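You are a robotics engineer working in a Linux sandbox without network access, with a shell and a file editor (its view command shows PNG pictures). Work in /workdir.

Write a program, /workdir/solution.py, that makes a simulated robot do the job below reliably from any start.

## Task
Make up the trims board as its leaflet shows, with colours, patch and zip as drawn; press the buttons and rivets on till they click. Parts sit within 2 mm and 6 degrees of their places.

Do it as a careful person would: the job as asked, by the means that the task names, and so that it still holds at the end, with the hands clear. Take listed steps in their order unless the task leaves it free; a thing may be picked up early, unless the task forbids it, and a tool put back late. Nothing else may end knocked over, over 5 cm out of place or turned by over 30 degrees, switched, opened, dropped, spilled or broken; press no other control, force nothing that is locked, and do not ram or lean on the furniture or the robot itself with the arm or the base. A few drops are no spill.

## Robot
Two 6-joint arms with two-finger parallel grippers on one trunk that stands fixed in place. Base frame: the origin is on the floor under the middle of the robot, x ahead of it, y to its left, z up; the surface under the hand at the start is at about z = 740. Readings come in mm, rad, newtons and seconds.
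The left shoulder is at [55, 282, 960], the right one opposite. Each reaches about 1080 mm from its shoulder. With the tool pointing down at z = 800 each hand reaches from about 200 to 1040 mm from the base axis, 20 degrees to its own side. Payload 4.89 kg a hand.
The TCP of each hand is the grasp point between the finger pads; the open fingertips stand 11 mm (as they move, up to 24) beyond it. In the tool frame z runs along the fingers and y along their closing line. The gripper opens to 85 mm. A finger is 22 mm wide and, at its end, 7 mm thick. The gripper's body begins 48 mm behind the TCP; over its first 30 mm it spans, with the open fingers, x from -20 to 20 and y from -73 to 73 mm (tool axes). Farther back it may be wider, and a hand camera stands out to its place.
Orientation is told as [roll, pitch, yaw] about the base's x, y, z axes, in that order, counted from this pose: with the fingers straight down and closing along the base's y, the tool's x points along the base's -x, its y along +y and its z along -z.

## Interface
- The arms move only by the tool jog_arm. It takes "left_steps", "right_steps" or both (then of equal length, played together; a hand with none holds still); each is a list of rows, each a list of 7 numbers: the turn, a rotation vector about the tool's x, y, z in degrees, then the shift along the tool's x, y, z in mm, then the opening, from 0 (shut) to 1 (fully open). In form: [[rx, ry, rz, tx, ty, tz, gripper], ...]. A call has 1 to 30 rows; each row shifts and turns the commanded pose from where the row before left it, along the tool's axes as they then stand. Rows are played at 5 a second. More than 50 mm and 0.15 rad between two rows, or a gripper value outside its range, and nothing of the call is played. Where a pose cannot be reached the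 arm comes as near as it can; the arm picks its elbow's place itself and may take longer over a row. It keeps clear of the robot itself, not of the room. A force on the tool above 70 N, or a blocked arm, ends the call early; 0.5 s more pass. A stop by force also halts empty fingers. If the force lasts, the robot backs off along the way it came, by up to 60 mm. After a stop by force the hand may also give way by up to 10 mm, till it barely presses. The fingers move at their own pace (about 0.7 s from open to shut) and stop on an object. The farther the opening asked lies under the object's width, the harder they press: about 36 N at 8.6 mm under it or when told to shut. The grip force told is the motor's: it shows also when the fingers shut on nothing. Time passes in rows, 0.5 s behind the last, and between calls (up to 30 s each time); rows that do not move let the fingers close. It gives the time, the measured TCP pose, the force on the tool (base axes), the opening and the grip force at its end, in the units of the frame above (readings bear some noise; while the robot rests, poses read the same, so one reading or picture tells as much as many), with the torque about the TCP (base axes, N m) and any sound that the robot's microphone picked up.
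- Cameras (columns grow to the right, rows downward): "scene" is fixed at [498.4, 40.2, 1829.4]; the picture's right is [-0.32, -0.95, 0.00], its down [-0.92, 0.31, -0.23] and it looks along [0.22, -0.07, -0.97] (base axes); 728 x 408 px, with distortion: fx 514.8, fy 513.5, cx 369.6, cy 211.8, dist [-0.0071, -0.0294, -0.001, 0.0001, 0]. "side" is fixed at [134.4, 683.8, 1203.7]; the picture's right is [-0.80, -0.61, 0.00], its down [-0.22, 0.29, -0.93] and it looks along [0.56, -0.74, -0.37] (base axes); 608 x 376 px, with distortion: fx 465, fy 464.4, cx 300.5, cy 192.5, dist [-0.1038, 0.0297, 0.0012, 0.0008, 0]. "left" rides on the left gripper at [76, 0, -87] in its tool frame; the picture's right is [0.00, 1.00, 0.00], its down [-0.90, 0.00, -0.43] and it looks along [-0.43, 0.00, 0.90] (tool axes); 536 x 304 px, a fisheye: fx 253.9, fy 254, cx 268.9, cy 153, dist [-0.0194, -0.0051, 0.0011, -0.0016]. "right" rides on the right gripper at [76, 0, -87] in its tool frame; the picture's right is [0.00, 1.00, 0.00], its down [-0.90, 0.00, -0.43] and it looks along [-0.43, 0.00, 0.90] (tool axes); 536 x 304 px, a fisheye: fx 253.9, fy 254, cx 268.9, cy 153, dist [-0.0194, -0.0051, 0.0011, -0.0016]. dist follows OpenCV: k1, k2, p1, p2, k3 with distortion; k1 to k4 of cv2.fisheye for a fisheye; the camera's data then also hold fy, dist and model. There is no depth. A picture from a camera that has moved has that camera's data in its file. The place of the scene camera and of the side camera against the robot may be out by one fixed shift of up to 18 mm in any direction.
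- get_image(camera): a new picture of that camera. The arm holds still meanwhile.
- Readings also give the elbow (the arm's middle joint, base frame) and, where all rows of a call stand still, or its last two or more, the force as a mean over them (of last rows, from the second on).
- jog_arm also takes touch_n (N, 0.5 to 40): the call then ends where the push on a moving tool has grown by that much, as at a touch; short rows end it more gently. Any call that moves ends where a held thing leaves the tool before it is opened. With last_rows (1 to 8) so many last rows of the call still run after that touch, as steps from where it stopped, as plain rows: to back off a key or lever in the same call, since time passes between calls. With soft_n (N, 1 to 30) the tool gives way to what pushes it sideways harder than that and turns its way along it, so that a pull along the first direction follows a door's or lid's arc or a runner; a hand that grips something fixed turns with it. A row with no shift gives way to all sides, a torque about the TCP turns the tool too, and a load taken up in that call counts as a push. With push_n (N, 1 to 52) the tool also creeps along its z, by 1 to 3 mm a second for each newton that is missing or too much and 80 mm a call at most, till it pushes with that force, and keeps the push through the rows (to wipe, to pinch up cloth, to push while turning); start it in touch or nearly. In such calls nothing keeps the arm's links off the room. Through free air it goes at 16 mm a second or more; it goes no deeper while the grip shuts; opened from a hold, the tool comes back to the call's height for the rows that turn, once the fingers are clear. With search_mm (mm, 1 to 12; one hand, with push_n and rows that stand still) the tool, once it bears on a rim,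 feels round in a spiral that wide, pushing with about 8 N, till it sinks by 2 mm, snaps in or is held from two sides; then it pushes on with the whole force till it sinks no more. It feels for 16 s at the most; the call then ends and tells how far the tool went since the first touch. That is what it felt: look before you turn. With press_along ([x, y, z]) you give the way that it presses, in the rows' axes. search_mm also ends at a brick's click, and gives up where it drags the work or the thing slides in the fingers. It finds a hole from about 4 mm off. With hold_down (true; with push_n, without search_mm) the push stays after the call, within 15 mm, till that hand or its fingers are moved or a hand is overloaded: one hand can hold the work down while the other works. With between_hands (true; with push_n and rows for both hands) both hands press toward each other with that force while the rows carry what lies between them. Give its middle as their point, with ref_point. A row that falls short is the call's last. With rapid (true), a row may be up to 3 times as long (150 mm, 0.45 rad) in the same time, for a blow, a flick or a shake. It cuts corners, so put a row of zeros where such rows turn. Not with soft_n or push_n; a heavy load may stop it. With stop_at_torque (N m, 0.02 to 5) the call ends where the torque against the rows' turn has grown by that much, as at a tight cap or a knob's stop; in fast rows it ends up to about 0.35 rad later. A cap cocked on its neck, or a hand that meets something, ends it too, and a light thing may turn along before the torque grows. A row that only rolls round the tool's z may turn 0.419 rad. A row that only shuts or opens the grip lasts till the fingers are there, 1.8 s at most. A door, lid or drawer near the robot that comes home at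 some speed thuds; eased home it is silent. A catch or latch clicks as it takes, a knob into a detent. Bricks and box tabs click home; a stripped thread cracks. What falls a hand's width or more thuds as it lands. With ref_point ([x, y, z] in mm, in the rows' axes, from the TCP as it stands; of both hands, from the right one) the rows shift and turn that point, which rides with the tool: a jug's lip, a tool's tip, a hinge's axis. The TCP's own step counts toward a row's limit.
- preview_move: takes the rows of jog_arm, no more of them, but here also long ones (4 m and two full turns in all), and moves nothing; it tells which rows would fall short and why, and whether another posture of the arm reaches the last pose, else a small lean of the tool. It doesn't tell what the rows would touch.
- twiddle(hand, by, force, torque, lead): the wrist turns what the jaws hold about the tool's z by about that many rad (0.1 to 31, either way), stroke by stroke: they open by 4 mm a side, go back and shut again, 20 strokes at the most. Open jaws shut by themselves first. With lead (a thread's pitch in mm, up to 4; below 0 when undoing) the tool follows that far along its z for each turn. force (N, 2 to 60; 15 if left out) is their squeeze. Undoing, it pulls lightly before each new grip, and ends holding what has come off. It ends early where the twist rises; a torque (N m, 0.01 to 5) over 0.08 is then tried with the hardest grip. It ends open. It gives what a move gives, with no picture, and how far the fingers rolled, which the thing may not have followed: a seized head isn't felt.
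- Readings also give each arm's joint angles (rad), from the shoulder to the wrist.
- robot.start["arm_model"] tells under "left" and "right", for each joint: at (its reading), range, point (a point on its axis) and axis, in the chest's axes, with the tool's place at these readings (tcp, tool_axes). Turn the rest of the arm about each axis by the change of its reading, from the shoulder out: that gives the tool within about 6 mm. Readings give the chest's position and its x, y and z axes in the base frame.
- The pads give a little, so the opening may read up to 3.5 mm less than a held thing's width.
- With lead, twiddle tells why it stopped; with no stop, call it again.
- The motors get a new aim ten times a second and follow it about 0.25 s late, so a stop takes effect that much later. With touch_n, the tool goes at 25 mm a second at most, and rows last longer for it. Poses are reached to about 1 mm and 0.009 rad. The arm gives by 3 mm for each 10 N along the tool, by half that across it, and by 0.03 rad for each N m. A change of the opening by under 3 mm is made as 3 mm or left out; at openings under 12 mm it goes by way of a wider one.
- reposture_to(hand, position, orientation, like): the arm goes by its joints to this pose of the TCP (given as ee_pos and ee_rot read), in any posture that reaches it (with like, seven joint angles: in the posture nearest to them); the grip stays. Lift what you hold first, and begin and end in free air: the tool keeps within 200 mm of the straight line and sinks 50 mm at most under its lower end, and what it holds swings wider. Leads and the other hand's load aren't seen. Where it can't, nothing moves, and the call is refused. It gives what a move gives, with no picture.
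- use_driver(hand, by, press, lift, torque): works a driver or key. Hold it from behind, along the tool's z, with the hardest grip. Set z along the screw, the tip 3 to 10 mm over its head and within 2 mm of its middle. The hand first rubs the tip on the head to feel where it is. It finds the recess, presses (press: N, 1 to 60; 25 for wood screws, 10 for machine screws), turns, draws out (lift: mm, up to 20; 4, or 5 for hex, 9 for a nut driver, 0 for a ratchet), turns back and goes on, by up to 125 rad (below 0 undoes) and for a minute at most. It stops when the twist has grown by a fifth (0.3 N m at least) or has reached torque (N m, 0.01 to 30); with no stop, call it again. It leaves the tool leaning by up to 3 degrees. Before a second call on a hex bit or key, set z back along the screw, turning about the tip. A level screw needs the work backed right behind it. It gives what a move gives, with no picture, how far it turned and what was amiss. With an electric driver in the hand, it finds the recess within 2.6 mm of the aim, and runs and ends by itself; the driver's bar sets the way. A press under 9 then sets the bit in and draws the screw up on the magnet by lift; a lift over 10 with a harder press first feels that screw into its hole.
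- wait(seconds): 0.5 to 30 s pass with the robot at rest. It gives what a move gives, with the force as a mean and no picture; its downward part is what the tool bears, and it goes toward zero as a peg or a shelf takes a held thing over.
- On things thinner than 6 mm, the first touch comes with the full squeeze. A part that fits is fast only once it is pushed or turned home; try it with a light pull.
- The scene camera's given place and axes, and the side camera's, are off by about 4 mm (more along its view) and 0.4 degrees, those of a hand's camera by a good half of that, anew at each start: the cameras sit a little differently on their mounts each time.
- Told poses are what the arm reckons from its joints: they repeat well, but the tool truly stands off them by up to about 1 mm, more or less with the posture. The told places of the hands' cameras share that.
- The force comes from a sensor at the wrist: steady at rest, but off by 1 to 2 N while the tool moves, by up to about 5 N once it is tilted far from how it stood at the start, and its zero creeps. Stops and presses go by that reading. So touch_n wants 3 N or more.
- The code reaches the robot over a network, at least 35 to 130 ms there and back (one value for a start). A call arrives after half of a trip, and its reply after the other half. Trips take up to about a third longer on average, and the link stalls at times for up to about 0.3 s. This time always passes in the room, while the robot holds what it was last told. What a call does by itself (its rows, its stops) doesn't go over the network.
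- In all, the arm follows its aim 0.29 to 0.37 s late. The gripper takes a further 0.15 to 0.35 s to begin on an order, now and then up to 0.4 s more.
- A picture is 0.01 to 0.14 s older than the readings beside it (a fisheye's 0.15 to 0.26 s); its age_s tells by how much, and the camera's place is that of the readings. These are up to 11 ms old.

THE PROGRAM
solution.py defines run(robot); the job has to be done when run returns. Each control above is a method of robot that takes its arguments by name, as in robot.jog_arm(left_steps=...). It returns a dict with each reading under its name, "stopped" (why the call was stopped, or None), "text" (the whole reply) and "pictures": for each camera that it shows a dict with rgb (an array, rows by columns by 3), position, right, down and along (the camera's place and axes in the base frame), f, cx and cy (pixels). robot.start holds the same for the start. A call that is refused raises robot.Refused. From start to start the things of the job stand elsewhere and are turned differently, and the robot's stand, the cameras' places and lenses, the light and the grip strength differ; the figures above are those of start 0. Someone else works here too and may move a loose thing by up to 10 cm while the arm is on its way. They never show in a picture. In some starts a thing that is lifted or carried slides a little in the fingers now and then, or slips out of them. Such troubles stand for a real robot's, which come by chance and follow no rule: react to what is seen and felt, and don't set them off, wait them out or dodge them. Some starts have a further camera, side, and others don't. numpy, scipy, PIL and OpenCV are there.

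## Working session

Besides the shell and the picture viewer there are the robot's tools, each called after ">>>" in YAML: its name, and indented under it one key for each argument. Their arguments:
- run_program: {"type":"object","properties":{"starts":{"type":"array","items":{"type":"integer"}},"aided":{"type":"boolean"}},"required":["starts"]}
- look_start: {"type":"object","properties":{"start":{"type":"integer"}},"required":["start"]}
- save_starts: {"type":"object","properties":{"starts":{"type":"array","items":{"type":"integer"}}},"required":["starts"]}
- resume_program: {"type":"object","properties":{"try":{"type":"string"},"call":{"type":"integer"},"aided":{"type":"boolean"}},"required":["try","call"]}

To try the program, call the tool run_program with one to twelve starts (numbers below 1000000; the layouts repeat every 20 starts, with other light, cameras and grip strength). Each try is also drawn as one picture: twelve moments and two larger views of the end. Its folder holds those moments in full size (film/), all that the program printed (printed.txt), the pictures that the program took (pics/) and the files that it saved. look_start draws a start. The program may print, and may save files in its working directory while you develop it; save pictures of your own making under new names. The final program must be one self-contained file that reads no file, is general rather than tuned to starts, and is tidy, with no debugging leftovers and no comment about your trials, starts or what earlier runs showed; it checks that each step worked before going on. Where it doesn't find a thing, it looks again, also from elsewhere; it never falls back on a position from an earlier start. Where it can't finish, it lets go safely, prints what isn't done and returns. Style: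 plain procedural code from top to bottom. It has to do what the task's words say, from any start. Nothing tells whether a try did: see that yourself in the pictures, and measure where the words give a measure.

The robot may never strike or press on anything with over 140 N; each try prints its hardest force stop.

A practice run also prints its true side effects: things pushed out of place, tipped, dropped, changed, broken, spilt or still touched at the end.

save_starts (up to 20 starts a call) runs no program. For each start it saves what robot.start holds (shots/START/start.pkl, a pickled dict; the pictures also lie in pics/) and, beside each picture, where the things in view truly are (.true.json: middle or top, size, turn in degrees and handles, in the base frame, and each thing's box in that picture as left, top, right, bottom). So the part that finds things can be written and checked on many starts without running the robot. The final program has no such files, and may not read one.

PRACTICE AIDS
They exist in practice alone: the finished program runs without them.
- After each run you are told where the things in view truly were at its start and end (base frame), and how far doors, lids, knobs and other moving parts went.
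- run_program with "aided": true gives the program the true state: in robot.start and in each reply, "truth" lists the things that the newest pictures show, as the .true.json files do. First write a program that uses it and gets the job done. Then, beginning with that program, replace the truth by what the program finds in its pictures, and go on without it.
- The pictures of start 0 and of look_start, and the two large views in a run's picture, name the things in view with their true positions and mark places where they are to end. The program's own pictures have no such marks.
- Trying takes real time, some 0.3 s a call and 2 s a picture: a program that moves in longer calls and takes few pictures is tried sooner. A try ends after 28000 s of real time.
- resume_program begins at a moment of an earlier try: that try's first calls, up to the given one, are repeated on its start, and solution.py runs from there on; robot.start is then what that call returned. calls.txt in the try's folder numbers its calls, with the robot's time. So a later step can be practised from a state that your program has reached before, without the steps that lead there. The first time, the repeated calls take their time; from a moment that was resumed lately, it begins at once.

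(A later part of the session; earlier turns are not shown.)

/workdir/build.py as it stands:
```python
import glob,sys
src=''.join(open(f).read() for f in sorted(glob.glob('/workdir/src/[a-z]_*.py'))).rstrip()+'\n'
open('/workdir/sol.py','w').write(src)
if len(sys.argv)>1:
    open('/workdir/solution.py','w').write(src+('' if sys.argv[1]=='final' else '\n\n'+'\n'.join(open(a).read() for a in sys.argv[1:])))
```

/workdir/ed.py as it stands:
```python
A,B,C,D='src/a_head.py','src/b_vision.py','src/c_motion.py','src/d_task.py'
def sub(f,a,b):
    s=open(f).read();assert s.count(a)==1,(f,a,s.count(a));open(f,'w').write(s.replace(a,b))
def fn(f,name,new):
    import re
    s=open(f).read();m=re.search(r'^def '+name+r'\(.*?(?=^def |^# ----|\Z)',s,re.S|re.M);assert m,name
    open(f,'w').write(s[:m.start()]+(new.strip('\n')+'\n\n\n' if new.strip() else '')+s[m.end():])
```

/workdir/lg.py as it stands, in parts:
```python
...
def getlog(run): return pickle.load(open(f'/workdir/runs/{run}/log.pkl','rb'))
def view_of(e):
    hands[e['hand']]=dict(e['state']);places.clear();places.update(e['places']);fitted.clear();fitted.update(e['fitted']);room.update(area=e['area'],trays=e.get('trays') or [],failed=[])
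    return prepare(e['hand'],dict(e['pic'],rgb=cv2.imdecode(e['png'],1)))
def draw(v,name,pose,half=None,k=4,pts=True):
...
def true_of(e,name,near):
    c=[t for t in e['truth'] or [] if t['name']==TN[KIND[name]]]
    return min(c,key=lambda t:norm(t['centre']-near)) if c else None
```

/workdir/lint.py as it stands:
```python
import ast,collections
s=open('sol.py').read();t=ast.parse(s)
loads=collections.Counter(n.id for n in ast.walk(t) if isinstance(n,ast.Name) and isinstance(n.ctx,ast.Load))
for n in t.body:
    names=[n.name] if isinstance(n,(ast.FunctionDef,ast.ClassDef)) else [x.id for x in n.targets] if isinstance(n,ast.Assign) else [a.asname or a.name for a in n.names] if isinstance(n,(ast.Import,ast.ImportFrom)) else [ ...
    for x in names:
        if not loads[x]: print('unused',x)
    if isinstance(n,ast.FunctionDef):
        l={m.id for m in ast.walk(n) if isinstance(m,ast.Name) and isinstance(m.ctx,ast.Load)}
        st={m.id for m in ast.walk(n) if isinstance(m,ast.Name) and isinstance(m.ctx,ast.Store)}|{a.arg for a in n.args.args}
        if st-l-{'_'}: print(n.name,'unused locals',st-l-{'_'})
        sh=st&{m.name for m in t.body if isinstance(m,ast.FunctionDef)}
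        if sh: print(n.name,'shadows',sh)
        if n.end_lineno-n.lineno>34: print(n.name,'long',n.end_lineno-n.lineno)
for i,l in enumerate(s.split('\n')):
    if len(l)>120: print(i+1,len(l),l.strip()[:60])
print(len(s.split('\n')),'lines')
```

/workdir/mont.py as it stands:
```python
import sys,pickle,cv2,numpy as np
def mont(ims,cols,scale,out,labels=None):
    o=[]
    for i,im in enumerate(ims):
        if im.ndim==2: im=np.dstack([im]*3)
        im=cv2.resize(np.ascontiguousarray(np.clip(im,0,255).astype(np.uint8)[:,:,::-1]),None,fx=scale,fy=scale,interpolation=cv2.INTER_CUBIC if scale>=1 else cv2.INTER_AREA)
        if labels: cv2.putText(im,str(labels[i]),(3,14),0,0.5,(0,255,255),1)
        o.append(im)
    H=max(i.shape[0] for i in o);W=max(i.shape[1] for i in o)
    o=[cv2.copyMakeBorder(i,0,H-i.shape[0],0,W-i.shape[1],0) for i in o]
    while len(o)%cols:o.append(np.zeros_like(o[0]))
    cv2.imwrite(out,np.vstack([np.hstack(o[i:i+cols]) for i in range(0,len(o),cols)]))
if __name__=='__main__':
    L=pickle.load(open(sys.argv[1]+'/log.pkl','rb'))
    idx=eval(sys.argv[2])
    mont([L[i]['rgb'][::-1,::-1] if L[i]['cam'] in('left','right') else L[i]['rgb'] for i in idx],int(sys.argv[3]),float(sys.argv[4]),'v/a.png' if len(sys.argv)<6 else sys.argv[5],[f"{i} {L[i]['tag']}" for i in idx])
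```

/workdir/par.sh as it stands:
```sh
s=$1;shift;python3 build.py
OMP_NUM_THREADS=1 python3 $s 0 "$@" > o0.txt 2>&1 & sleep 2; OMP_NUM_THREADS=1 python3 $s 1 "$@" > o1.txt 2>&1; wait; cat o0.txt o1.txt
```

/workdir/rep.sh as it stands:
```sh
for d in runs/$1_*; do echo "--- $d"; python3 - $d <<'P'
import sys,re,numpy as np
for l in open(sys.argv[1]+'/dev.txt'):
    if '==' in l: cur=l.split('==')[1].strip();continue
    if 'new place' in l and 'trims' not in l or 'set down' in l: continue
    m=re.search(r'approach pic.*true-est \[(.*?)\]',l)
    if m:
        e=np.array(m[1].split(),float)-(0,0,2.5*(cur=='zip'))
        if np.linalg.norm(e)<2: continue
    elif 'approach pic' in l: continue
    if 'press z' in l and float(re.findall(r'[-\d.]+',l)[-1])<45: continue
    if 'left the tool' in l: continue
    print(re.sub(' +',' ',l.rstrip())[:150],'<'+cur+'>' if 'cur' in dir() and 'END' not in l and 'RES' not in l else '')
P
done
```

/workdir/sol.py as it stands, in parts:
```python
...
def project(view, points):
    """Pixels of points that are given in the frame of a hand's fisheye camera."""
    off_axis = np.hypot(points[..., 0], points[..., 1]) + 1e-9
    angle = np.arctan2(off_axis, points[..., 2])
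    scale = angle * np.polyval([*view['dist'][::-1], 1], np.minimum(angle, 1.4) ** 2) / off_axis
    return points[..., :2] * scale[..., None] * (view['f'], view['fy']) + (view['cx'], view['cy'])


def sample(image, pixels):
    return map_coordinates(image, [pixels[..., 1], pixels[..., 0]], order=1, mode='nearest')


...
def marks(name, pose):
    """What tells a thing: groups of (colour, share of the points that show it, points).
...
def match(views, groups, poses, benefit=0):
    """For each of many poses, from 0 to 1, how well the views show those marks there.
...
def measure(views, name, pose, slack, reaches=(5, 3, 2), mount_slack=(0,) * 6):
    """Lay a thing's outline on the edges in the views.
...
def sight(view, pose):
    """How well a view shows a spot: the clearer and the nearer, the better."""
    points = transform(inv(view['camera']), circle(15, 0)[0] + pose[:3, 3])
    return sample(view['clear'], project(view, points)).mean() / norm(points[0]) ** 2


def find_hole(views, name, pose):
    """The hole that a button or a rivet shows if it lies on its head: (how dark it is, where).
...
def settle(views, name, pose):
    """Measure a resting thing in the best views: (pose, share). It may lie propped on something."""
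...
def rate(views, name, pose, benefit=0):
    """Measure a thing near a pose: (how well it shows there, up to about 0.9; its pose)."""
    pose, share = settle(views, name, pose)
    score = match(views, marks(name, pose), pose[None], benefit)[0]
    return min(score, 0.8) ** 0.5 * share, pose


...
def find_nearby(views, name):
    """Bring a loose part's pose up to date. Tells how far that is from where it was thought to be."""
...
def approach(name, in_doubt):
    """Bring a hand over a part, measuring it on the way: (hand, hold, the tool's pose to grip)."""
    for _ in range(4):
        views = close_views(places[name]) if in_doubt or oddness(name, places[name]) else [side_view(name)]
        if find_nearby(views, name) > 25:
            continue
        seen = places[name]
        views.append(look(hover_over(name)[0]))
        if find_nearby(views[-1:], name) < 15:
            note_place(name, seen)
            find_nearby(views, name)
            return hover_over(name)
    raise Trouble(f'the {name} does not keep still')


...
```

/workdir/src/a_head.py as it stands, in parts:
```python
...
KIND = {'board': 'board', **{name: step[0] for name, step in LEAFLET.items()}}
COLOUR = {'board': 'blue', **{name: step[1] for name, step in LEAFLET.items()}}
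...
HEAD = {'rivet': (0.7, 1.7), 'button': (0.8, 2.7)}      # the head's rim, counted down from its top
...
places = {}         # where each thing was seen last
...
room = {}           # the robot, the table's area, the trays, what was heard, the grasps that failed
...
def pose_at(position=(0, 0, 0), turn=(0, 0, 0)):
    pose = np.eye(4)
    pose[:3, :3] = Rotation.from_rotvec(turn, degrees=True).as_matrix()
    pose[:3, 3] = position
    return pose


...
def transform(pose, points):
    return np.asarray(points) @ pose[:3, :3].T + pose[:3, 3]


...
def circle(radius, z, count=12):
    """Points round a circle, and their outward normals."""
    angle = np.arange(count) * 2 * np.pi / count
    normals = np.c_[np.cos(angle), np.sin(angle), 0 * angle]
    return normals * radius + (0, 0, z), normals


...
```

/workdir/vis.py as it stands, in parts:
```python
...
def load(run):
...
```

```bash
cd /workdir && ls runs | tail -7 && bash rep.sh 028 | grep -v "LET GO\|RESULT\|END" | cut -c1-140
```

```text
027_start117
028_start200
028_start203
028_start205
028_start208
028_start211
028_start214
--- runs/028_start200
 566.4 nearby moved 7.9 pic 89 true-est [-0.9 0.1 0.1] z 747.0 tilt 49 zz 0.66 <gold button>
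 818.9 nearby moved 12.0 pic 120 true-est [-0.5 0.1 -0.2] z 745.0 tilt 0 zz 1.00 <silver button>
 981.0 TROUBLE find_nearby the black button is not where it was pic 144 <black button>
1089.1 nearby moved 11.9 pic 162 true-est [-0.7 -0. -0.2] z 745.0 tilt 0 zz 1.00 <black button>
1243.0 thread True err [ 0.7 -0.8 1.2] [-0. -0.3 0.1] F [-1.2 0.7 5.9] <red button>
--- runs/028_start203
1018.5 nearby moved 10.4 pic 149 true-est [ 0.5 0.2 -0.2] z 745.0 tilt 0 zz 1.00 <black button>
1209.2 nearby moved 11.3 pic 174 true-est [-0.4 0.2 -0.2] z 745.0 tilt 0 zz 1.00 <red button>
--- runs/028_start205
 150.4 nearby moved 6.0 pic 24 true-est [-6.6 1.6 5.3] z 759.0 tilt 0 zz 0.48 <first rivet>
 156.3 nearby moved 5.7 pic 25 true-est [-1. 0.1 -0.5] z 759.0 tilt 0 zz 1.00 <first rivet>
 156.3 nearby moved 5.7 pic 25 true-est [-1. 0.1 -0.5] z 759.0 tilt 0 zz 1.00 <first rivet>
 358.7 nearby moved 9.1 pic 53 true-est [-1.3 0.2 -0.5] z 743.0 tilt 0 zz 1.00 <second rivet>
 421.0 survey pic 65 ['second rivet off 76'] <second rivet>
 454.9 nearby moved 84.1 pic 71 true-est [-1.5 0.2 -0.5] z 743.0 tilt 180 zz -1.00 <second rivet>
 527.3 nearby moved 8.7 pic 82 true-est [-1.4 -0. -0.5] z 743.0 tilt 0 zz 1.00 <second rivet>
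 658.0 nearby moved 12.0 pic 102 true-est [11.5 0.3 -6.2] z 755.0 tilt 49 zz 1.00 <gold button>
 838.1 TROUBLE find_nearby the silver button is not where it was pic 127 <silver button>
 928.5 TROUBLE find_nearby the silver button is not where it was pic 144 <silver button>
1051.6 nearby moved 10.3 pic 162 true-est [-1. -0.1 -0.2] z 745.0 tilt 0 zz 1.00 <silver button>
1366.3 nearby moved 9.1 pic 211 true-est [ 8.8 1. -0.2] z 753.0 tilt 180 zz 1.00 <red button>
1412.9 nearby moved 10.7 pic 216 true-est [-1. 0.2 -0.2] z 745.0 tilt 0 zz 1.00 <red button>
--- runs/028_start208
 134.7 approach pic 20 left [ 0. 0. -84.] true-est [-0.4 2.2 -0.5] z 758.0 tilt 0 <patch>
 588.8 board True [0.2 0.1] -0.03 sh 0.83 <gold button>
 697.8 TROUBLE find_nearby the silver button is not where it was pic 103 <silver button>
 921.9 nearby moved 19.0 pic 139 true-est [ 3.4 -17.3 -16.2] z 745.0 tilt 0 zz 1.00 <black button>
 939.6 nearby moved 18.8 pic 144 true-est [ 0.5 1.3 -0.2] z 745.0 tilt 0 zz 1.00 <black button>
 949.2 nearby moved 18.6 pic 145 true-est [ 3.3 -17.1 -16.2] z 745.0 tilt 0 zz 1.00 <black button>
 966.9 nearby moved 19.0 pic 150 true-est [ 0.7 1.7 -0.2] z 745.0 tilt 0 zz 1.00 <black button>
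 976.7 nearby moved 10.7 pic 151 true-est [ 1.7 -8.9 -1.9] z 745.0 tilt 0 zz 0.66 <black button>
1152.2 nearby moved 9.5 pic 175 true-est [ 0. 1.3 -0.2] z 745.0 tilt 0 zz 1.00 <red button>
--- runs/028_start211
 284.6 check pic 41 [-0.3 -0.3 -1.2] [0. 0. 0.] sh 0.50 true-est [-0.4 0.6 1.5] z 762.0 tilt 0 <first rivet>
 480.4 TROUBLE find_nearby the second rivet is not where it was pic 71 <second rivet>
 593.2 check pic 88 [ 0.1 -0.4 0. ] [0. 0. 0.] sh 0.44 true-est [-0.2 -0.3 0.5] z 761.0 tilt 0 <second rivet>
 727.3 nearby moved 11.9 pic 108 true-est [-0.5 0.5 -0.2] z 745.0 tilt 0 zz 1.00 <gold button>
 896.6 nearby moved 15.3 pic 132 true-est [-15.8 -0.2 7.8] z 753.0 tilt 180 zz -1.00 <silver button>
 913.4 nearby moved 15.4 pic 137 true-est [-0.4 -0. -0.2] z 753.0 tilt 180 zz -1.00 <silver button>
 923.4 nearby moved 15.9 pic 138 true-est [-16.3 -0.4 7.8] z 753.0 tilt 180 zz -1.00 <silver button>
 940.3 nearby moved 16.0 pic 143 true-est [-0.3 -0.1 -0.2] z 753.0 tilt 180 zz -1.00 <silver button>
 999.9 nearby moved 10.7 pic 149 true-est [ 0.3 -0.2 -0.2] z 745.0 tilt 0 zz 1.00 <silver button>
1155.1 TROUBLE pick something is in the way at the black button pic 169 <black button>
1377.0 nearby moved 9.2 pic 205 true-est [ 3.6 -8.3 -0.2] z 753.0 tilt 180 zz 1.00 <red button>
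1426.5 nearby moved 11.6 pic 210 true-est [ 0.4 0.3 -0.2] z 745.0 tilt 0 zz 1.00 <red button>
--- runs/028_start214
 189.4 NOT seated first rivet sh 0.33 pic 28 <first rivet>
 366.9 nearby moved 9.2 pic 53 true-est [-0.7 -1.4 -0.5] z 743.0 tilt 0 zz 1.00 <second rivet>
 513.6 nearby moved 4.4 pic 76 true-est [-0.4 -0.7 0.3] z 746.0 tilt 61 zz 0.48 <second rivet>
 587.6 TROUBLE move the left hand lost its part pic 83 <second rivet>
 608.9 survey pic 90 ['second rivet off 90'] <second rivet>
 696.7 nearby moved 9.5 pic 101 true-est [-0.2 -0.2 -0.5] z 743.0 tilt 0 zz 1.00 <second rivet>
 717.8 TROUBLE move the left hand lost its part pic 102 <second rivet>
 937.6 approach pic 142 left [ 0. 0. 80.] true-est [-0.3 -2.1 -0.2] z 745.0 tilt 0 <gold button>
1121.9 nearby moved 10.1 pic 166 true-est [-0.2 -1. -0.2] z 745.0 tilt 0 zz 1.00 <silver button>
1281.3 nearby moved 114.1 pic 190 true-est [ 4.5 -52.1 5.8] z 759.0 tilt 0 zz -1.00 <black button>
1299.1 TROUBLE find_nearby the black button is not where it was pic 195 <black button>
1363.1 nearby moved 10.0 pic 208 true-est [10.3 -1.4 -0.2] z 753.0 tilt 180 zz 1.00 <black button>
1411.5 nearby moved 9.9 pic 213 true-est [ 0. -0.5 -0.2] z 745.0 tilt 0 zz 1.00 <black button>
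```

```bash
cd /workdir && cat > mkstud2.py <<'E'
from lg import *
D=[]
for d in sorted(glob.glob('runs/028_start*')):
    L=getlog(d[5:])
    for i in range(3,len(L)-1):
        if 'extra' in L[i]['stack'] and 'extra' not in L[i-1]['stack']:
            es=L[i-3:i+2]
            if i+2<len(L) and L[i+2]['stack'][-1]=='approach': es=L[i-3:i+3]
            n=es[0]['name'];t=true_of(es[2],n,es[0]['places'][n][:3,3])
            if t and norm(t['centre']-es[0]['places'][n][:3,3])<25: D.append(dict(run=d[5:],i=i-3,name=n,es=es,true=t))
            else: print('no',d,i-3,n,es[0]['places'][n][:3,3],t and t['centre'])
pickle.dump(D,open('studs2.pkl','wb'))
import collections
print(len(D),collections.Counter((COLOUR[d['name']],int(round(d['true']['tilt']/30)*30)) for d in D))
E
python3 mkstud2.py; cat > t35.py <<'E'
from lg import *
D=pickle.load(open('studs2.pkl','rb'))
D.sort(key=lambda d:(COLOUR[d['name']],d['true']['tilt']))
for d in D[int(sys.argv[1])::2]:
    V=[view_of(e) for e in d['es'][::-1]][::-1];c=np.array(d['true']['centre'],float);n=d['name'];o='';bad=0;p0=places[n]
    for k,W in enumerate((V[:3],V[2:5],V[5:])):
        if not W: continue
        if k<2: places[n]=p0
        try:
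            find_nearby(W,n);p=places[n];tl=np.degrees(np.arccos(np.clip(p[2,2],-1,1)));dp=find_hole(W,n,p)[0]
            b=norm(p[:3,3]-c)>2.5 or abs(tl-d['true']['tilt'])>20 or .17<dp<.32;bad|=b
            o+=' | %s %.0f h%.2f r%.2f'%((p[:3,3]-c).round(1),tl,dp,rate(W,n,p)[0]) if b else ' | ok'
        except Trouble: o+=' | LOST';bad=1
    if bad: print(d['run'][-3:],d['i'],COLOUR[n],d['true']['tilt'],c[2],o)
E
bash par.sh t35.py
```

```text
no runs/028_start205 66 second rivet [640.24  36.21 743.5 ] None
no runs/028_start214 91 second rivet [495.91 153.74 745.7 ] None
no runs/028_start214 191 black button [775.46  84.14 753.25] [780.0, 32.0, 759.0]
82 Counter({('copper', 0): 24, ('black', 0): 10, ('silver', 180): 8, ('silver', 0): 7, ('red', 0): 7, ('yellow', 0): 6, ('black', 180): 5, ('red', 180): 4, ('copper', 180): 4, ('yellow', 60): 3, ('yellow', 180): 2, ('copper', 60): 1, ('red', 60): 1})
200 158 black 0 745.0  | ok | ok | [2.  1.1 1.9] 49 hnan r0.82
208 134 black 0 745.0  | ok | ok | [-3.5 17.3 16.2] 0 hnan r0.29
208 146 black 0 745.0  | ok | ok | [-0.7  8.2  0.2] 180 hnan r0.41
211 164 black 9 746.0  | ok | ok | [ 2.3 -1.2  0.9] 49 hnan r0.76
200 139 black 180 745.0  | ok | ok | LOST
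214 203 black 180 753.0  | ok | ok | [-10.3   1.4   0.2] 0 hnan r0.50
211 66 copper 0 743.0  | ok | ok | LOST
214 43 copper 180 751.0  | [-0.2  1.2  0.5] 180 h0.25 r0.84 | [-0.1  1.   0.5] 180 h0.26 r0.86 | ok
205 122 silver 180 745.0  | ok | ok | LOST
205 152 silver 180 745.0  | ok | ok | [3.1 1.  0.2] 180 hnan r0.45
211 133 silver 180 753.0  | ok | ok | [16.3  0.4 -7.8] 180 hnan r0.88
208 140 black 0 745.0  | ok | ok | [0.8 5.4 0.2] 180 hnan r0.36
211 177 black 9 746.0  | ok | ok | [0.  1.5 7.2] 0 hnan r0.75
214 185 black 180 753.0  | ok | ok | [ 58.5 -96.9   0.2] 180 hnan r0.73
214 66 copper 180 743.0  | [0.7 0.8 0.5] 180 h0.18 r0.85 | ok | ok
214 219 red 63 756.0  | ok | [ 0.4  0.5 -1.1] 49 h0.18 r0.75 | ok
205 206 red 180 753.0  | ok | ok | [-8.8 -1.   0.2] 0 hnan r0.61
211 200 red 180 753.0  | ok | ok | [-3.6  8.3  0.2] 0 hnan r0.53
208 98 silver 0 745.0  | ok | ok | LOST
200 110 silver 180 759.0  | ok | ok | [ 14.   -0.  -13.8] 0 hnan r0.59
205 139 silver 180 745.0  | ok | ok | LOST
211 127 silver 180 753.0  | ok | ok | [15.8  0.2 -7.8] 180 hnan r0.86
205 97 yellow 49 755.0  | ok | ok | [-8.9  0.1  6.2] 0 hnan r0.56
211 98 yellow 180 745.0  | ok | ok | [ 3.4 -0.6  0.2] 180 hnan r0.63
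```

```bash
cd /workdir && cat > t36.py <<'E'
from lg import *
D=pickle.load(open('studs2.pkl','rb'));ims=[];lab=[]
D.sort(key=lambda d:(COLOUR[d['name']],d['true']['tilt']))
for d in D:
    if len(d['es'])<6: continue
    v=view_of(d['es'][5]);n=d['name'];p=places[n]
    r,q=rate([v],n,p,.8)
    if r<.55:
        print(len(ims),d['run'][-3:],d['i'],n,d['true']['tilt'],'r %.2f sh %.2f'%(r,settle([v],n,p)[1]),np.array([match([v],[g],p[None],.8)[0] for g in marks(n,p)]),np.array([sample(v['tones'][...,k],project(v,transform(inv(v['camera'])@p,circle(5,4,8)[0]))).mean() for k in range(3)]))
        v['rgb']=(255*(v['rgb']/255)**.8).astype(np.uint8);ims.append(draw(v,n,p,32,3));lab.append(len(ims)-1)
mont(ims,7,1,'v/a.png',lab)
E
rm -f v/a.png; python3 t36.py
```

```text
0 208 134 black button 0 r 0.37 sh 0.77 [0.36 0.58 1.  ] [ 0.05 -0.03  0.06]
1 208 140 black button 0 r 0.34 sh 0.71 [0.38 0.6  1.  ] [ 0.05 -0.03  0.07]
2 208 146 black button 0 r 0.40 sh 0.79 [0.35 0.6  1.  ] [ 0.05 -0.03  0.07]
3 200 139 black button 180 r 0.26 sh 0.52 [0.37 0.62 0.92] [-0.09  0.19 -1.08]
4 214 185 black button 180 r 0.00 sh 0.11 [0. 1. 1.] [ 0.22 -0.35 -0.04]
5 214 203 black button 180 r 0.52 sh 0.58 [1.   0.84 1.  ] [ 0.1  -0.09 -1.39]
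6 211 66 second rivet 0 r 0.00 sh 0.00 [0. 1. 1.] [ 0.01  0.   -0.18]
7 205 206 red button 180 r 0.46 sh 0.60 [1.   0.65 0.86] [ 1.1  -0.13 -0.75]
8 208 165 red button 180 r 0.48 sh 0.68 [1.   0.73 0.69] [ 0.89 -0.1  -0.93]
9 211 200 red button 180 r 0.48 sh 0.62 [1.   0.67 0.9 ] [ 1.12 -0.11 -0.74]
10 208 98 silver button 0 r 0.24 sh 0.54 [0.25 0.69 1.  ] [0.02 0.03 0.69]
11 200 110 silver button 180 r 0.47 sh 0.62 [1.   0.64 1.  ] [ 0.03 -0.05 -0.15]
12 205 122 silver button 180 r 0.27 sh 0.65 [0.26 0.77 0.79] [ 0.02  0.02 -0.04]
13 205 139 silver button 180 r 0.12 sh 0.64 [0.07 0.7  0.55] [ 0.15 -0.66  0.22]
14 205 152 silver button 180 r 0.42 sh 0.65 [0.46 0.7  0.8 ] [ 0.03 -0.   -0.06]
15 214 156 silver button 180 r 0.30 sh 0.64 [0.39 0.86 0.64] [ 0.43 -0.09 -0.27]
```

View /workdir/v/a.png

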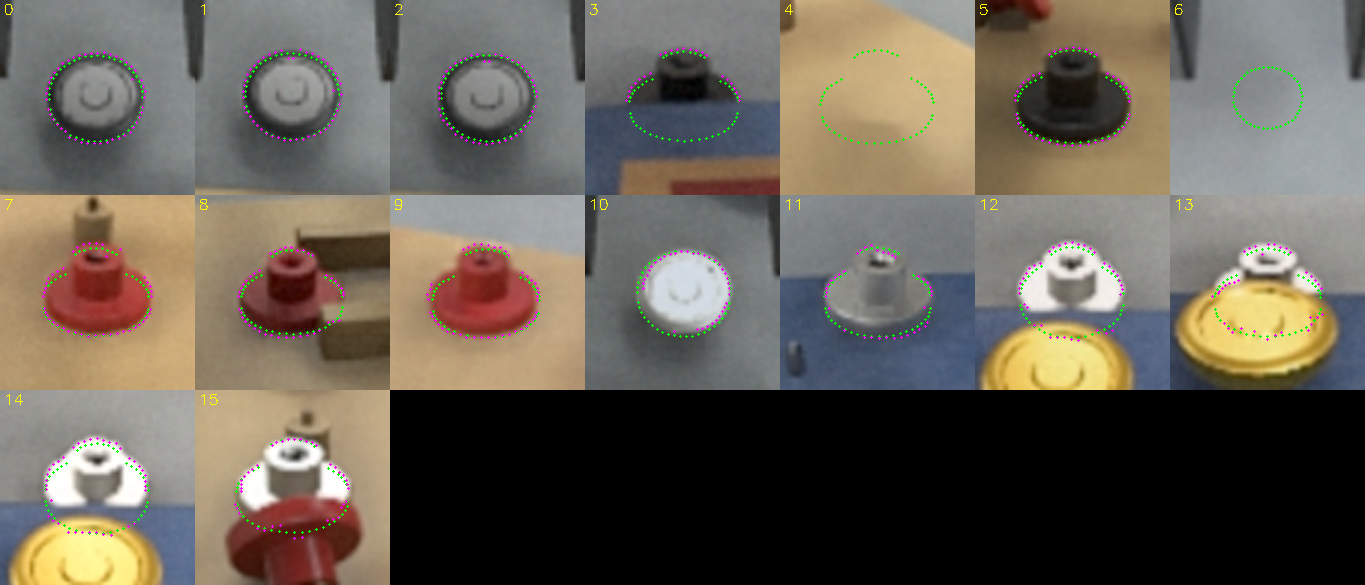

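```bash
cd /workdir && cat > e44.py <<'E'
from ed import *
sub(D,'''        if find_nearby(views[-1:], name) < 15:
''','''        outlined = KIND[name] in HEAD and measure(views[-1:], name, seen, (1, 1, 0, 0, 0, 0), (3, 2))[1] > 0.45
        if outlined or find_nearby(views[-1:], name) < 15:
''')
E
python3 e44.py; sed -i 's/^EXTRA=1/EXTRA=0/; /^def check_all/d' h_drop2.py; echo "DROP=set(LEAFLET)" > h_all.py; python3 build.py harness.py h_all.py h_drop2.py; python3 lint.py
```

```text
measure long 35
unused run
1530 lines
```

>>> run_program:
  starts: [201,202,207,209,213,217]
  aided: true

```text
start 201: the program ran to its end; ended at 2584 s after 1280 calls; force stops 0; side effects: none; picture: runs/029_start201/film.png
truly, at the start (base frame, mm): trims board middle [800.0, -133.0, 761.0], turned 152.0 degrees; sample spool middle [899.0, -493.0, 775.0], turned 139.0 degrees; sample spool middle [941.0, -368.0, 775.0], turned 141.0 degrees; sample spool middle [782.0, -450.0, 775.0], turned 46.0 degrees; waist patch middle [831.0, 107.0, 758.0], turned -91.0 degrees; zip card middle [832.0, -412.0, 761.0], turned -88.0 degrees; tack button middle [926.0, 130.0, 761.0], turned -91.0 degrees; tack button middle [928.0, 230.0, 761.0], turned -91.0 degrees; tack button middle [925.0, 80.0, 761.0], turned -91.0 degrees; tack button middle [927.0, 180.0, 761.0], turned -91.0 degrees; patch rivet middle [833.0, 232.0, 759.0], turned -91.0 degrees; patch rivet middle [832.0, 187.0, 759.0], turned -91.0 degrees
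truly, at the end (base frame, mm): trims board middle [800.0, -133.0, 761.0], turned 152.0 degrees; sample spool middle [859.0, -229.0, 781.0], turned 87.0 degrees; sample spool middle [991.0, -429.0, 760.0], turned -138.0 degrees; sample spool middle [782.0, -450.0, 775.0], turned 46.0 degrees; waist patch middle [743.0, -53.0, 755.0], turned 152.0 degrees; zip card middle [836.0, -150.0, 758.0], turned 152.0 degrees; tack button middle [920.0, -131.0, 759.0], turned -48.0 degrees; tack button middle [883.0, -111.0, 759.0], turned -117.0 degrees; tack button middle [845.0, -91.0, 759.0], turned -175.0 degrees; tack button middle [808.0, -72.0, 759.0], turned 140.0 degrees; patch rivet middle [767.0, -65.0, 761.0], turned 20.0 degrees; patch rivet middle [721.0, -40.0, 761.0], turned 163.0 degrees
Looking again: practice.
Looking again: practice.
Looking again: practice.
Looking again: practice.
Looking again: practice.
Looking again: practice.
Looking again: practice.
Looking again: practice.
Looking again: the red button is not where it was.
Looking again: the red button is not where it was.
Looking again: practice.
Looking again: practice.
Looking again: the white spool cannot be slid free.
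Looking again: the white spool cannot be slid free.
Looking again: the white spool cannot be slid free.
Looking again: the white spool cannot be slid free.
Looking again: the white spool cannot be slid free.
Looking again: the white spool cannot be slid free.
Looking again: the white spool cannot be slid free.
Looking again: the white spool cannot be slid free.
Looking again: the white spool cannot be slid free.
Looking again: the white spool cannot be slid free.
Looking again: the white spool cannot be slid free.
Stopped: the white spool could not be put on.
Not done: white spool, green spool

start 202: the program ran to its end; ended at 2091 s after 976 calls; force stops 0; side effects: none; picture: runs/029_start202/film.png
truly, at the start (base frame, mm): trims board middle [674.0, 48.0, 761.0], turned -14.0 degrees; sample spool middle [810.0, -290.0, 775.0], turned 129.0 degrees; sample spool middle [773.0, -125.0, 775.0], turned 150.0 degrees; sample spool middle [720.0, -200.0, 775.0], turned 107.0 degrees; waist patch middle [653.0, 336.0, 758.0], turned -107.0 degrees; zip card middle [665.0, -210.0, 761.0], turned -82.0 degrees; tack button middle [751.0, 332.0, 761.0], turned -107.0 degrees; tack button middle [781.0, 427.0, 761.0], turned -107.0 degrees; tack button middle [736.0, 284.0, 761.0], turned -107.0 degrees; tack button middle [766.0, 380.0, 761.0], turned -107.0 degrees; patch rivet middle [690.0, 456.0, 759.0], turned -107.0 degrees; patch rivet middle [677.0, 413.0, 759.0], turned -107.0 degrees; button board middle [706.0, 372.0, 749.0], turned -107.0 degrees; spool board middle [710.0, -204.0, 750.0], turned -82.0 degrees; tension bar leaflet middle [954.0, 295.0, 873.0], turned -90.0 degrees
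truly, at the end (base frame, mm): trims board middle [674.0, 48.0, 761.0], turned -14.0 degrees; sample spool middle [810.0, -290.0, 775.0], turned 129.0 degrees; sample spool middle [773.0, -125.0, 775.0], turned 150.0 degrees; sample spool middle [720.0, -200.0, 775.0], turned 107.0 degrees; waist patch middle [746.0, -17.0, 755.0], turned -14.0 degrees; zip card middle [635.0, 55.0, 758.0], turned -14.0 degrees; tack button middle [558.0, 17.0, 759.0], turned 135.0 degrees; tack button middle [536.0, 219.0, 747.0], turned -164.0 degrees; tack button middle [736.0, 283.0, 761.0], turned -112.0 degrees; tack button middle [766.0, 380.0, 761.0], turned -107.0 degrees; patch rivet middle [772.0, -24.0, 761.0], turned -86.0 degrees; patch rivet middle [722.0, -11.0, 761.0], turned 178.0 degrees; button board middle [706.0, 372.0, 749.0], turned -107.0 degrees
Looking again: practice.
Looking again: practice.
Looking again: practice.
Looking again: practice.
Looking again: practice.
Looking again: practice.
Looking again: the left hand lost its part.
Looking again: the silver button is not where it was.
Looking again: the silver button is not where it was.
Looking again: the silver button is not where it was.
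Looking again: the silver button is not where it was.
Looking again: the silver button is not where it was.
Looking again: the silver button is not where it was.
Looking again: the silver button is not where it was.
Looking again: the silver button is not where it was.
Looking again: the silver button is not where it was.
Looking again: the silver button is not where it was.
Stopped: the silver button could not be put on.
Not done: silver button, black button, red button, yellow spool, white spool, green spool

start 207: the program ran to its end; ended at 1692 s after 903 calls; force stops 0; side effects: none; picture: runs/029_start207/film.png
truly, at the start (base frame, mm): trims board middle [708.0, -64.0, 761.0], turned -13.0 degrees; sample spool middle [865.0, -492.0, 755.0], turned 4.0 degrees; sample spool middle [871.0, -369.0, 775.0], turned -176.0 degrees; sample spool middle [760.0, -218.0, 755.0], turned 166.0 degrees; waist patch middle [778.0, 138.0, 758.0], turned -94.0 degrees; zip card middle [785.0, -350.0, 761.0], turned -90.0 degrees; tack button middle [875.0, 156.0, 761.0], turned -94.0 degrees; tack button middle [882.0, 256.0, 761.0], turned -94.0 degrees; tack button middle [871.0, 106.0, 761.0], turned -94.0 degrees; tack button middle [878.0, 206.0, 761.0], turned -94.0 degrees; patch rivet middle [787.0, 262.0, 759.0], turned -94.0 degrees; patch rivet middle [784.0, 217.0, 759.0], turned -94.0 degrees; spool board middle [830.0, -350.0, 750.0], turned -90.0 degrees; trims board leaflet middle [1048.0, -319.0, 873.0], turned -92.0 degrees; button board middle [821.0, 185.0, 749.0], turned -94.0 degrees
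truly, at the end (base frame, mm): trims board middle [708.0, -64.0, 761.0], turned -13.0 degrees; sample spool middle [865.0, -492.0, 755.0], turned 4.0 degrees; sample spool middle [871.0, -369.0, 775.0], turned -176.0 degrees; sample spool middle [762.0, -216.0, 755.0], turned 167.0 degrees; waist patch middle [783.0, -127.0, 755.0], turned -12.0 degrees; zip card middle [669.0, -57.0, 758.0], turned -13.0 degrees; tack button middle [648.0, -53.0, 766.0], turned 116.0 degrees; tack button middle [882.0, 256.0, 761.0], turned -94.0 degrees; tack button middle [871.0, 106.0, 761.0], turned -94.0 degrees; tack button middle [878.0, 206.0, 761.0], turned -94.0 degrees; patch rivet middle [757.0, -122.0, 761.0], turned -137.0 degrees; patch rivet middle [808.0, -133.0, 761.0], turned -173.0 degrees
Looking again: the right hand lost its part.
Looking again: practice.
Looking again: practice.
Looking again: practice.
Looking again: practice.
Looking again: the gold button is nowhere to be seen.
Looking again: the gold button is nowhere to be seen.
Looking again: the gold button is nowhere to be seen.
Looking again: the gold button is nowhere to be seen.
Looking again: the gold button is nowhere to be seen.
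Looking again: the gold button is nowhere to be seen.
Looking again: the gold button is nowhere to be seen.
Looking again: the gold button is nowhere to be seen.
Looking again: the gold button is nowhere to be seen.
Looking again: the gold button is nowhere to be seen.
Looking again: the gold button is nowhere to be seen.
Stopped: the gold button could not be put on.
Not done: gold button, silver button, black button, red button, yellow spool, white spool, green spool

start 209: the program ran to its end; ended at 1036 s after 512 calls; force stops 0; side effects: none; picture: runs/029_start209/film.png
truly, at the start (base frame, mm): trims board middle [693.0, -138.0, 761.0], turned -95.0 degrees; sample spool middle [635.0, -443.0, 755.0], turned 88.0 degrees; sample spool middle [831.0, -362.0, 775.0], turned -93.0 degrees; sample spool middle [689.0, -338.0, 775.0], turned 107.0 degrees; waist patch middle [729.0, 83.0, 758.0], turned -80.0 degrees; zip card middle [732.0, -421.0, 761.0], turned -93.0 degrees; tack button middle [818.0, 125.0, 761.0], turned -80.0 degrees; tack button middle [800.0, 223.0, 761.0], turned -80.0 degrees; tack button middle [827.0, 76.0, 761.0], turned -80.0 degrees; tack button middle [809.0, 174.0, 761.0], turned -80.0 degrees; patch rivet middle [707.0, 206.0, 759.0], turned -80.0 degrees; patch rivet middle [715.0, 162.0, 759.0], turned -80.0 degrees; spool board middle [777.0, -424.0, 750.0], turned -93.0 degrees; trims board leaflet middle [1006.0, -359.0, 873.0], turned -88.0 degrees; button board middle [759.0, 140.0, 749.0], turned -80.0 degrees
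truly, at the end (base frame, mm): trims board middle [697.0, -139.0, 761.0], turned -96.0 degrees; sample spool middle [635.0, -443.0, 755.0], turned 88.0 degrees; sample spool middle [831.0, -362.0, 775.0], turned -93.0 degrees; sample spool middle [689.0, -338.0, 775.0], turned 107.0 degrees; waist patch middle [678.0, -38.0, 760.0], turned -102.0 degrees; zip card middle [700.0, -99.0, 758.0], turned -97.0 degrees; tack button middle [818.0, 125.0, 761.0], turned -80.0 degrees; tack button middle [800.0, 223.0, 761.0], turned -80.0 degrees; tack button middle [827.0, 76.0, 761.0], turned -80.0 degrees; tack button middle [809.0, 174.0, 761.0], turned -80.0 degrees; patch rivet middle [707.0, 206.0, 759.0], turned -80.0 degrees; patch rivet middle [715.0, 162.0, 759.0], turned -80.0 degrees; spool board middle [777.0, -424.0, 750.0], turned -93.0 degrees
Looking again: practice.
Looking again: practice.
Looking again: the right hand lost its part.
Looking again: the right hand lost its part.
Looking again: the right hand lost its part.
Looking again: something is in the way at the patch.
Looking again: the fingers missed the patch.
Looking again: the fingers missed the patch.
Looking again: something is in the way at the patch.
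Looking again: the right hand lost its part.
Looking again: the fingers missed the patch.
Looking again: something is in the way at the patch.
Looking again: something is in the way at the patch.
Stopped: the patch could not be put on.
Not done: patch, first rivet, second rivet, gold button, silver button, black button, red button, yellow spool, white spool, green spool

start 213: the program ran to its end; ended at 2151 s after 1119 calls; force stops 0; side effects: none; picture: runs/029_start213/film.png
truly, at the start (base frame, mm): trims board middle [562.0, 74.0, 761.0], turned -23.0 degrees; sample spool middle [701.0, -313.0, 775.0], turned 164.0 degrees; sample spool middle [623.0, -111.0, 755.0], turned 3.0 degrees; sample spool middle [569.0, -129.0, 767.0], turned -25.0 degrees; waist patch middle [615.0, 300.0, 758.0], turned -84.0 degrees; zip card middle [568.0, -254.0, 761.0], turned -88.0 degrees; tack button middle [707.0, 335.0, 761.0], turned -84.0 degrees; tack button middle [696.0, 434.0, 761.0], turned -84.0 degrees; tack button middle [712.0, 285.0, 761.0], turned -84.0 degrees; tack button middle [702.0, 384.0, 761.0], turned -84.0 degrees; patch rivet middle [602.0, 424.0, 759.0], turned -84.0 degrees; patch rivet middle [607.0, 379.0, 759.0], turned -84.0 degrees; button board middle [650.0, 354.0, 749.0], turned -84.0 degrees; spool board middle [613.0, -252.0, 750.0], turned -88.0 degrees; trims board leaflet middle [909.0, -150.0, 873.0], turned -91.0 degrees
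truly, at the end (base frame, mm): trims board middle [563.0, 74.0, 761.0], turned -23.0 degrees; sample spool middle [495.0, 165.0, 781.0], turned -151.0 degrees; sample spool middle [548.0, 143.0, 781.0], turned -90.0 degrees; sample spool middle [601.0, 119.0, 781.0], turned 39.0 degrees; waist patch middle [625.0, -1.0, 755.0], turned -23.0 degrees; zip card middle [525.0, 88.0, 758.0], turned -23.0 degrees; tack button middle [443.0, 62.0, 759.0], turned 64.0 degrees; tack button middle [482.0, 46.0, 759.0], turned 149.0 degrees; tack button middle [520.0, 29.0, 759.0], turned 97.0 degrees; tack button middle [559.0, 13.0, 759.0], turned -133.0 degrees; patch rivet middle [601.0, 9.0, 761.0], turned -137.0 degrees; patch rivet middle [649.0, -11.0, 761.0], turned 99.0 degrees; button board middle [650.0, 354.0, 749.0], turned -84.0 degrees; spool board middle [613.0, -252.0, 750.0], turned -88.0 degrees
Looking again: practice.
Looking again: practice.
Looking again: practice.
Looking again: practice.
Looking again: practice.
Looking again: practice.
Looking again: the silver button is not where it was.
Looking again: the silver button is not where it was.
Looking again: the silver button is not where it was.
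Looking again: practice.
Looking again: practice.
Looking again: practice.
Looking again: practice.
Looking again: practice.
The trims board is made up.

start 217: the program ran to its end; ended at 1303 s after 554 calls; force stops 0; side effects: none; picture: runs/029_start217/film.png
truly, at the start (base frame, mm): trims board middle [803.0, 32.0, 761.0], turned -166.0 degrees; sample spool middle [879.0, -396.0, 755.0], turned 165.0 degrees; sample spool middle [949.0, -112.0, 755.0], turned -4.0 degrees; sample spool middle [898.0, -223.0, 775.0], turned 131.0 degrees; waist patch middle [778.0, 254.0, 758.0], turned -100.0 degrees; zip card middle [799.0, -237.0, 761.0], turned -99.0 degrees; tack button middle [876.0, 263.0, 761.0], turned -100.0 degrees; tack button middle [893.0, 361.0, 761.0], turned -100.0 degrees; tack button middle [868.0, 213.0, 761.0], turned -100.0 degrees; tack button middle [885.0, 312.0, 761.0], turned -100.0 degrees; patch rivet middle [799.0, 377.0, 759.0], turned -100.0 degrees; patch rivet middle [792.0, 332.0, 759.0], turned -100.0 degrees; button board middle [826.0, 296.0, 749.0], turned -100.0 degrees; spool board middle [844.0, -244.0, 750.0], turned -99.0 degrees
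truly, at the end (base frame, mm): trims board middle [803.0, 32.0, 761.0], turned -166.0 degrees; sample spool middle [879.0, -396.0, 755.0], turned 165.0 degrees; sample spool middle [949.0, -112.0, 755.0], turned -4.0 degrees; sample spool middle [898.0, -223.0, 775.0], turned 131.0 degrees; waist patch middle [778.0, 254.0, 758.0], turned -100.0 degrees; zip card middle [828.0, -22.0, 786.0], turned -149.0 degrees; tack button middle [876.0, 263.0, 761.0], turned -100.0 degrees; tack button middle [893.0, 361.0, 761.0], turned -100.0 degrees; tack button middle [868.0, 213.0, 761.0], turned -100.0 degrees; tack button middle [885.0, 312.0, 761.0], turned -100.0 degrees; patch rivet middle [799.0, 377.0, 759.0], turned -100.0 degrees; patch rivet middle [792.0, 332.0, 759.0], turned -100.0 degrees
Looking again: practice.
Looking again: the zip is nowhere to be seen.
Looking again: the zip is nowhere to be seen.
Looking again: the zip is nowhere to be seen.
Looking again: the zip is nowhere to be seen.
Looking again: the zip is nowhere to be seen.
Looking again: the zip is nowhere to be seen.
Looking again: the zip is nowhere to be seen.
Looking again: the zip is nowhere to be seen.
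Looking again: the zip is nowhere to be seen.
Looking again: the zip is nowhere to be seen.
Looking again: the zip is nowhere to be seen.
Stopped: the zip could not be put on.
Not done: zip, patch, first rivet, second rivet, gold button, silver button, black button, red button, yellow spool, white spool, green spool
```

```bash
cd /workdir && bash rep.sh 029 > o.txt; awk '/start209/,/start213/' o.txt | cut -c1-120 | head -50; awk '/start202/,/start207/' o.txt | grep silver | head -12 | cut -c1-120;  awk '/start213/,/start217/' o.txt | grep silver | head -12 | cut -c1-120; awk '/start201/,/start202/' o.txt | grep "red b\|white" | head -12 | cut -c1-120
cat > t37.py <<'E'
from lg import *
# best logged views of a true place near the end of a run
ims=[];lab=[]
for run,n,c,half in (('201','white spool',(991,-429,760),90),('202','silver button',(536,219,747),30),('207','gold button',(648,-53,766),40),('209','patch',(678,-38,760),80),('217','zip',(828,-22,786),120)):
    L=getlog('029_start'+run);V=[(i,view_of(L[i])) for i in range(len(L)-22,len(L))];p=pose_at(c)
    V.sort(key=lambda v:-sight(v[1],p));print(run,true_of(L[V[0][0]],n,c),room['area'].ravel())
    for i,v in (V[0],V[2],V[4]):
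        q=transform(inv(v['camera']),c);u=project(v,q);h=int(half*254/norm(q))
        im=cv2.getRectSubPix((255*(v['rgb']/255)**.85).astype(np.uint8),(2*h+1,)*2,tuple(map(float,u)))
        ims.append(cv2.resize(im,(220,220),interpolation=cv2.INTER_CUBIC)[::-1,::-1]);lab.append(f'{run} {i}')
mont(ims,6,1,'v/a.png',lab)
E
rm -f v/a.png; python3 t37.py
```

```text
--- runs/029_start209
 83.0 LET GO <zip>
 90.8 board True [0. 0.] -0.11 sh 0.81 <zip>
 199.5 LET GO <patch>
 292.1 gap 47.9 tip z 755.8 F [-0.7 0. 5.3] <patch>
 293.3 TROUBLE move the right hand lost its part pic 46 <patch>
 367.6 TROUBLE move the right hand lost its part pic 57 <patch>
 435.5 TROUBLE move the right hand lost its part pic 68 <patch>
 522.8 TROUBLE pick something is in the way at the patch pic 83 <patch>
 590.5 gap 45.5 tip z 755.7 F [-0.8 0.8 3.6] <patch>
 592.4 gap 59.1 tip z 756.9 F [ 0.1 1.4 -1.1] <patch>
 594.3 TROUBLE pick the fingers missed the patch pic 94 <patch>
 663.0 gap 42.3 tip z 756.1 F [-0.1 2.1 6. ] <patch>
 664.9 gap 58.8 tip z 757.4 F [-0.6 1.4 -0.1] <patch>
 666.8 TROUBLE pick the fingers missed the patch pic 105 <patch>
 744.7 TROUBLE pick something is in the way at the patch pic 120 <patch>
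 812.7 TROUBLE move the right hand lost its part pic 131 <patch>
 880.4 gap 45.8 tip z 756.4 F [-3.7 0.5 2.2] <patch>
 882.3 gap 59.1 tip z 757.7 F [ 0. 0.7 -0.5] <patch>
 884.2 TROUBLE pick the fingers missed the patch pic 142 <patch>
 888.9 new place trims board [697.0, -139.0, 761.0] -96.0 0 <patch>
 893.2 board True [ 3.5 -1.2] -1.27 sh 0.91 <patch>
 965.5 TROUBLE pick something is in the way at the patch pic 157 <patch>
1031.7 TROUBLE pick something is in the way at the patch pic 168 <patch>
1031.7 TROUBLE fit the patch could not be put on pic 168 <patch>
1036.0 RESULT ['patch 186.1 dz 5.0 tilt 11', 'first rivet 363.6 dz -2.0 tilt 0', 'second rivet 415.4 dz -2.0 tilt 0', 'g
1036.0 END cpu 275 pics 169 ['black button', 'first rivet', 'gold button', 'green spool', 'patch', 'red button', 'second
--- runs/029_start213
 783.8 LET GO <silver button>
 864.9 TROUBLE move the left hand lost its part pic 123 <silver button>
 889.4 survey pic 130 ['silver button off 36'] <silver button>
 960.1 TROUBLE find_nearby the silver button is not where it was pic 137 <silver button>
1062.2 survey pic 156 ['silver button off 4'] <silver button>
1083.3 TROUBLE find_nearby the silver button is not where it was pic 159 <silver button>
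1183.1 survey pic 178 ['silver button off 3'] <silver button>
1202.2 TROUBLE find_nearby the silver button is not where it was pic 181 <silver button>
1300.8 survey pic 200 ['silver button off 3'] <silver button>
1319.8 TROUBLE find_nearby the silver button is not where it was pic 203 <silver button>
1421.3 survey pic 222 ['silver button off 3'] <silver button>
1441.4 TROUBLE find_nearby the silver button is not where it was pic 225 <silver button>
 909.3 LET GO <silver button>
1014.6 TROUBLE find_nearby the silver button is not where it was pic 138 <silver button>
1038.8 survey pic 145 ['silver button off 3'] <silver button>
1066.4 TROUBLE find_nearby the silver button is not where it was pic 148 <silver button>
1190.0 TROUBLE find_nearby the silver button is not where it was pic 170 <silver button>
1199.7 board True [-0.1 -0.2] 0.02 sh 0.85 <silver button>
1289.3 survey pic 189 ['silver button off 4'] <silver button>
 55.9 survey pic 13 ['red button off 4'] 
 450.0 survey pic 62 ['red button off 5'] <first rivet>
 966.5 survey pic 123 ['red button off 5'] <silver button>
1317.7 LET GO <red button>
1356.7 survey pic 169 ['red button off 24'] <red button>
1418.7 TROUBLE find_nearby the red button is not where it was pic 176 <red button>
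1448.1 survey pic 183 ['red button off 4'] <red button>
1474.8 TROUBLE find_nearby the red button is not where it was pic 187 <red button>
1504.0 survey pic 194 ['red button off 4'] <red button>
1534.1 approach pic 198 left [ 26. -11. 66.] true-est [-0.6 1.7 3.1] z 750.0 tilt 90 <red button>
1791.9 LET GO <white spool>
1813.8 survey pic 239 ['white spool off 12'] <white spool>Traceback (most recent call last):
  File "/workdir/t37.py", line 6, in <module>
    V.sort(key=lambda v:-sight(v[1],p));print(run,true_of(L[V[0][0]],n,c),room['area'].ravel())
                                                  ~~~~~~~^^^^^^^^^^^^^^^^
  File "/workdir/lg.py", line 23, in true_of
    return min(c,key=lambda t:norm(t['centre']-near)) if c else None
           ~~~^^^^^^^^^^^^^^^^^^^^^^^^^^^^^^^^^^^^^^^
  File "/workdir/lg.py", line 23, in <lambda>
    return min(c,key=lambda t:norm(t['centre']-near)) if c else None
                                   ~~~~~~~~~~~^~~~~
TypeError: unsupported operand type(s) for -: 'list' and 'tuple'
```

View /workdir/v/a.png

```text
The path /workdir/v/a.png does not exist. Please provide a valid path.
```

```bash
cd /workdir && sed -i 's/true_of(L\[V\[0\]\[0\]\],n,c)/true_of(L[V[0][0]],n,np.array(c))/' t37.py; python3 t37.py
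```

```text
201 {'name': 'sample spool', 'centre': [991.0, -429.0, 760.0], 'size': [32.0, 30.0, 55.0], 'yaw': -138.0, 'tilt': 98, 'foot_top_z': [734.0, 786.0]} [ 530. -590. 1010.  340.]
202 {'name': 'tack button', 'centre': [536.0, 219.0, 747.0], 'size': [20.0, 20.0, 10.0], 'yaw': -164.0, 'tilt': 49, 'foot_top_z': [733.0, 760.0]} [ 378. -400.  858.  540.]
207 {'name': 'tack button', 'centre': [648.0, -53.0, 766.0], 'size': [20.0, 20.0, 10.0], 'yaw': 116.0, 'tilt': 56, 'foot_top_z': [751.0, 780.0]} [ 480. -540.  960.  390.]
209 {'name': 'waist patch', 'centre': [678.0, -38.0, 760.0], 'size': [72.0, 50.0, 3.0], 'yaw': -102.0, 'tilt': 11, 'foot_top_z': [754.0, 766.0]} [ 430. -590.  910.  340.]
217 {'name': 'zip card', 'centre': [828.0, -22.0, 786.0], 'size': [160.0, 32.0, 9.0], 'yaw': -149.0, 'tilt': 0, 'foot_top_z': [782.0, 791.0]} [ 534. -450. 1014.  490.]
```

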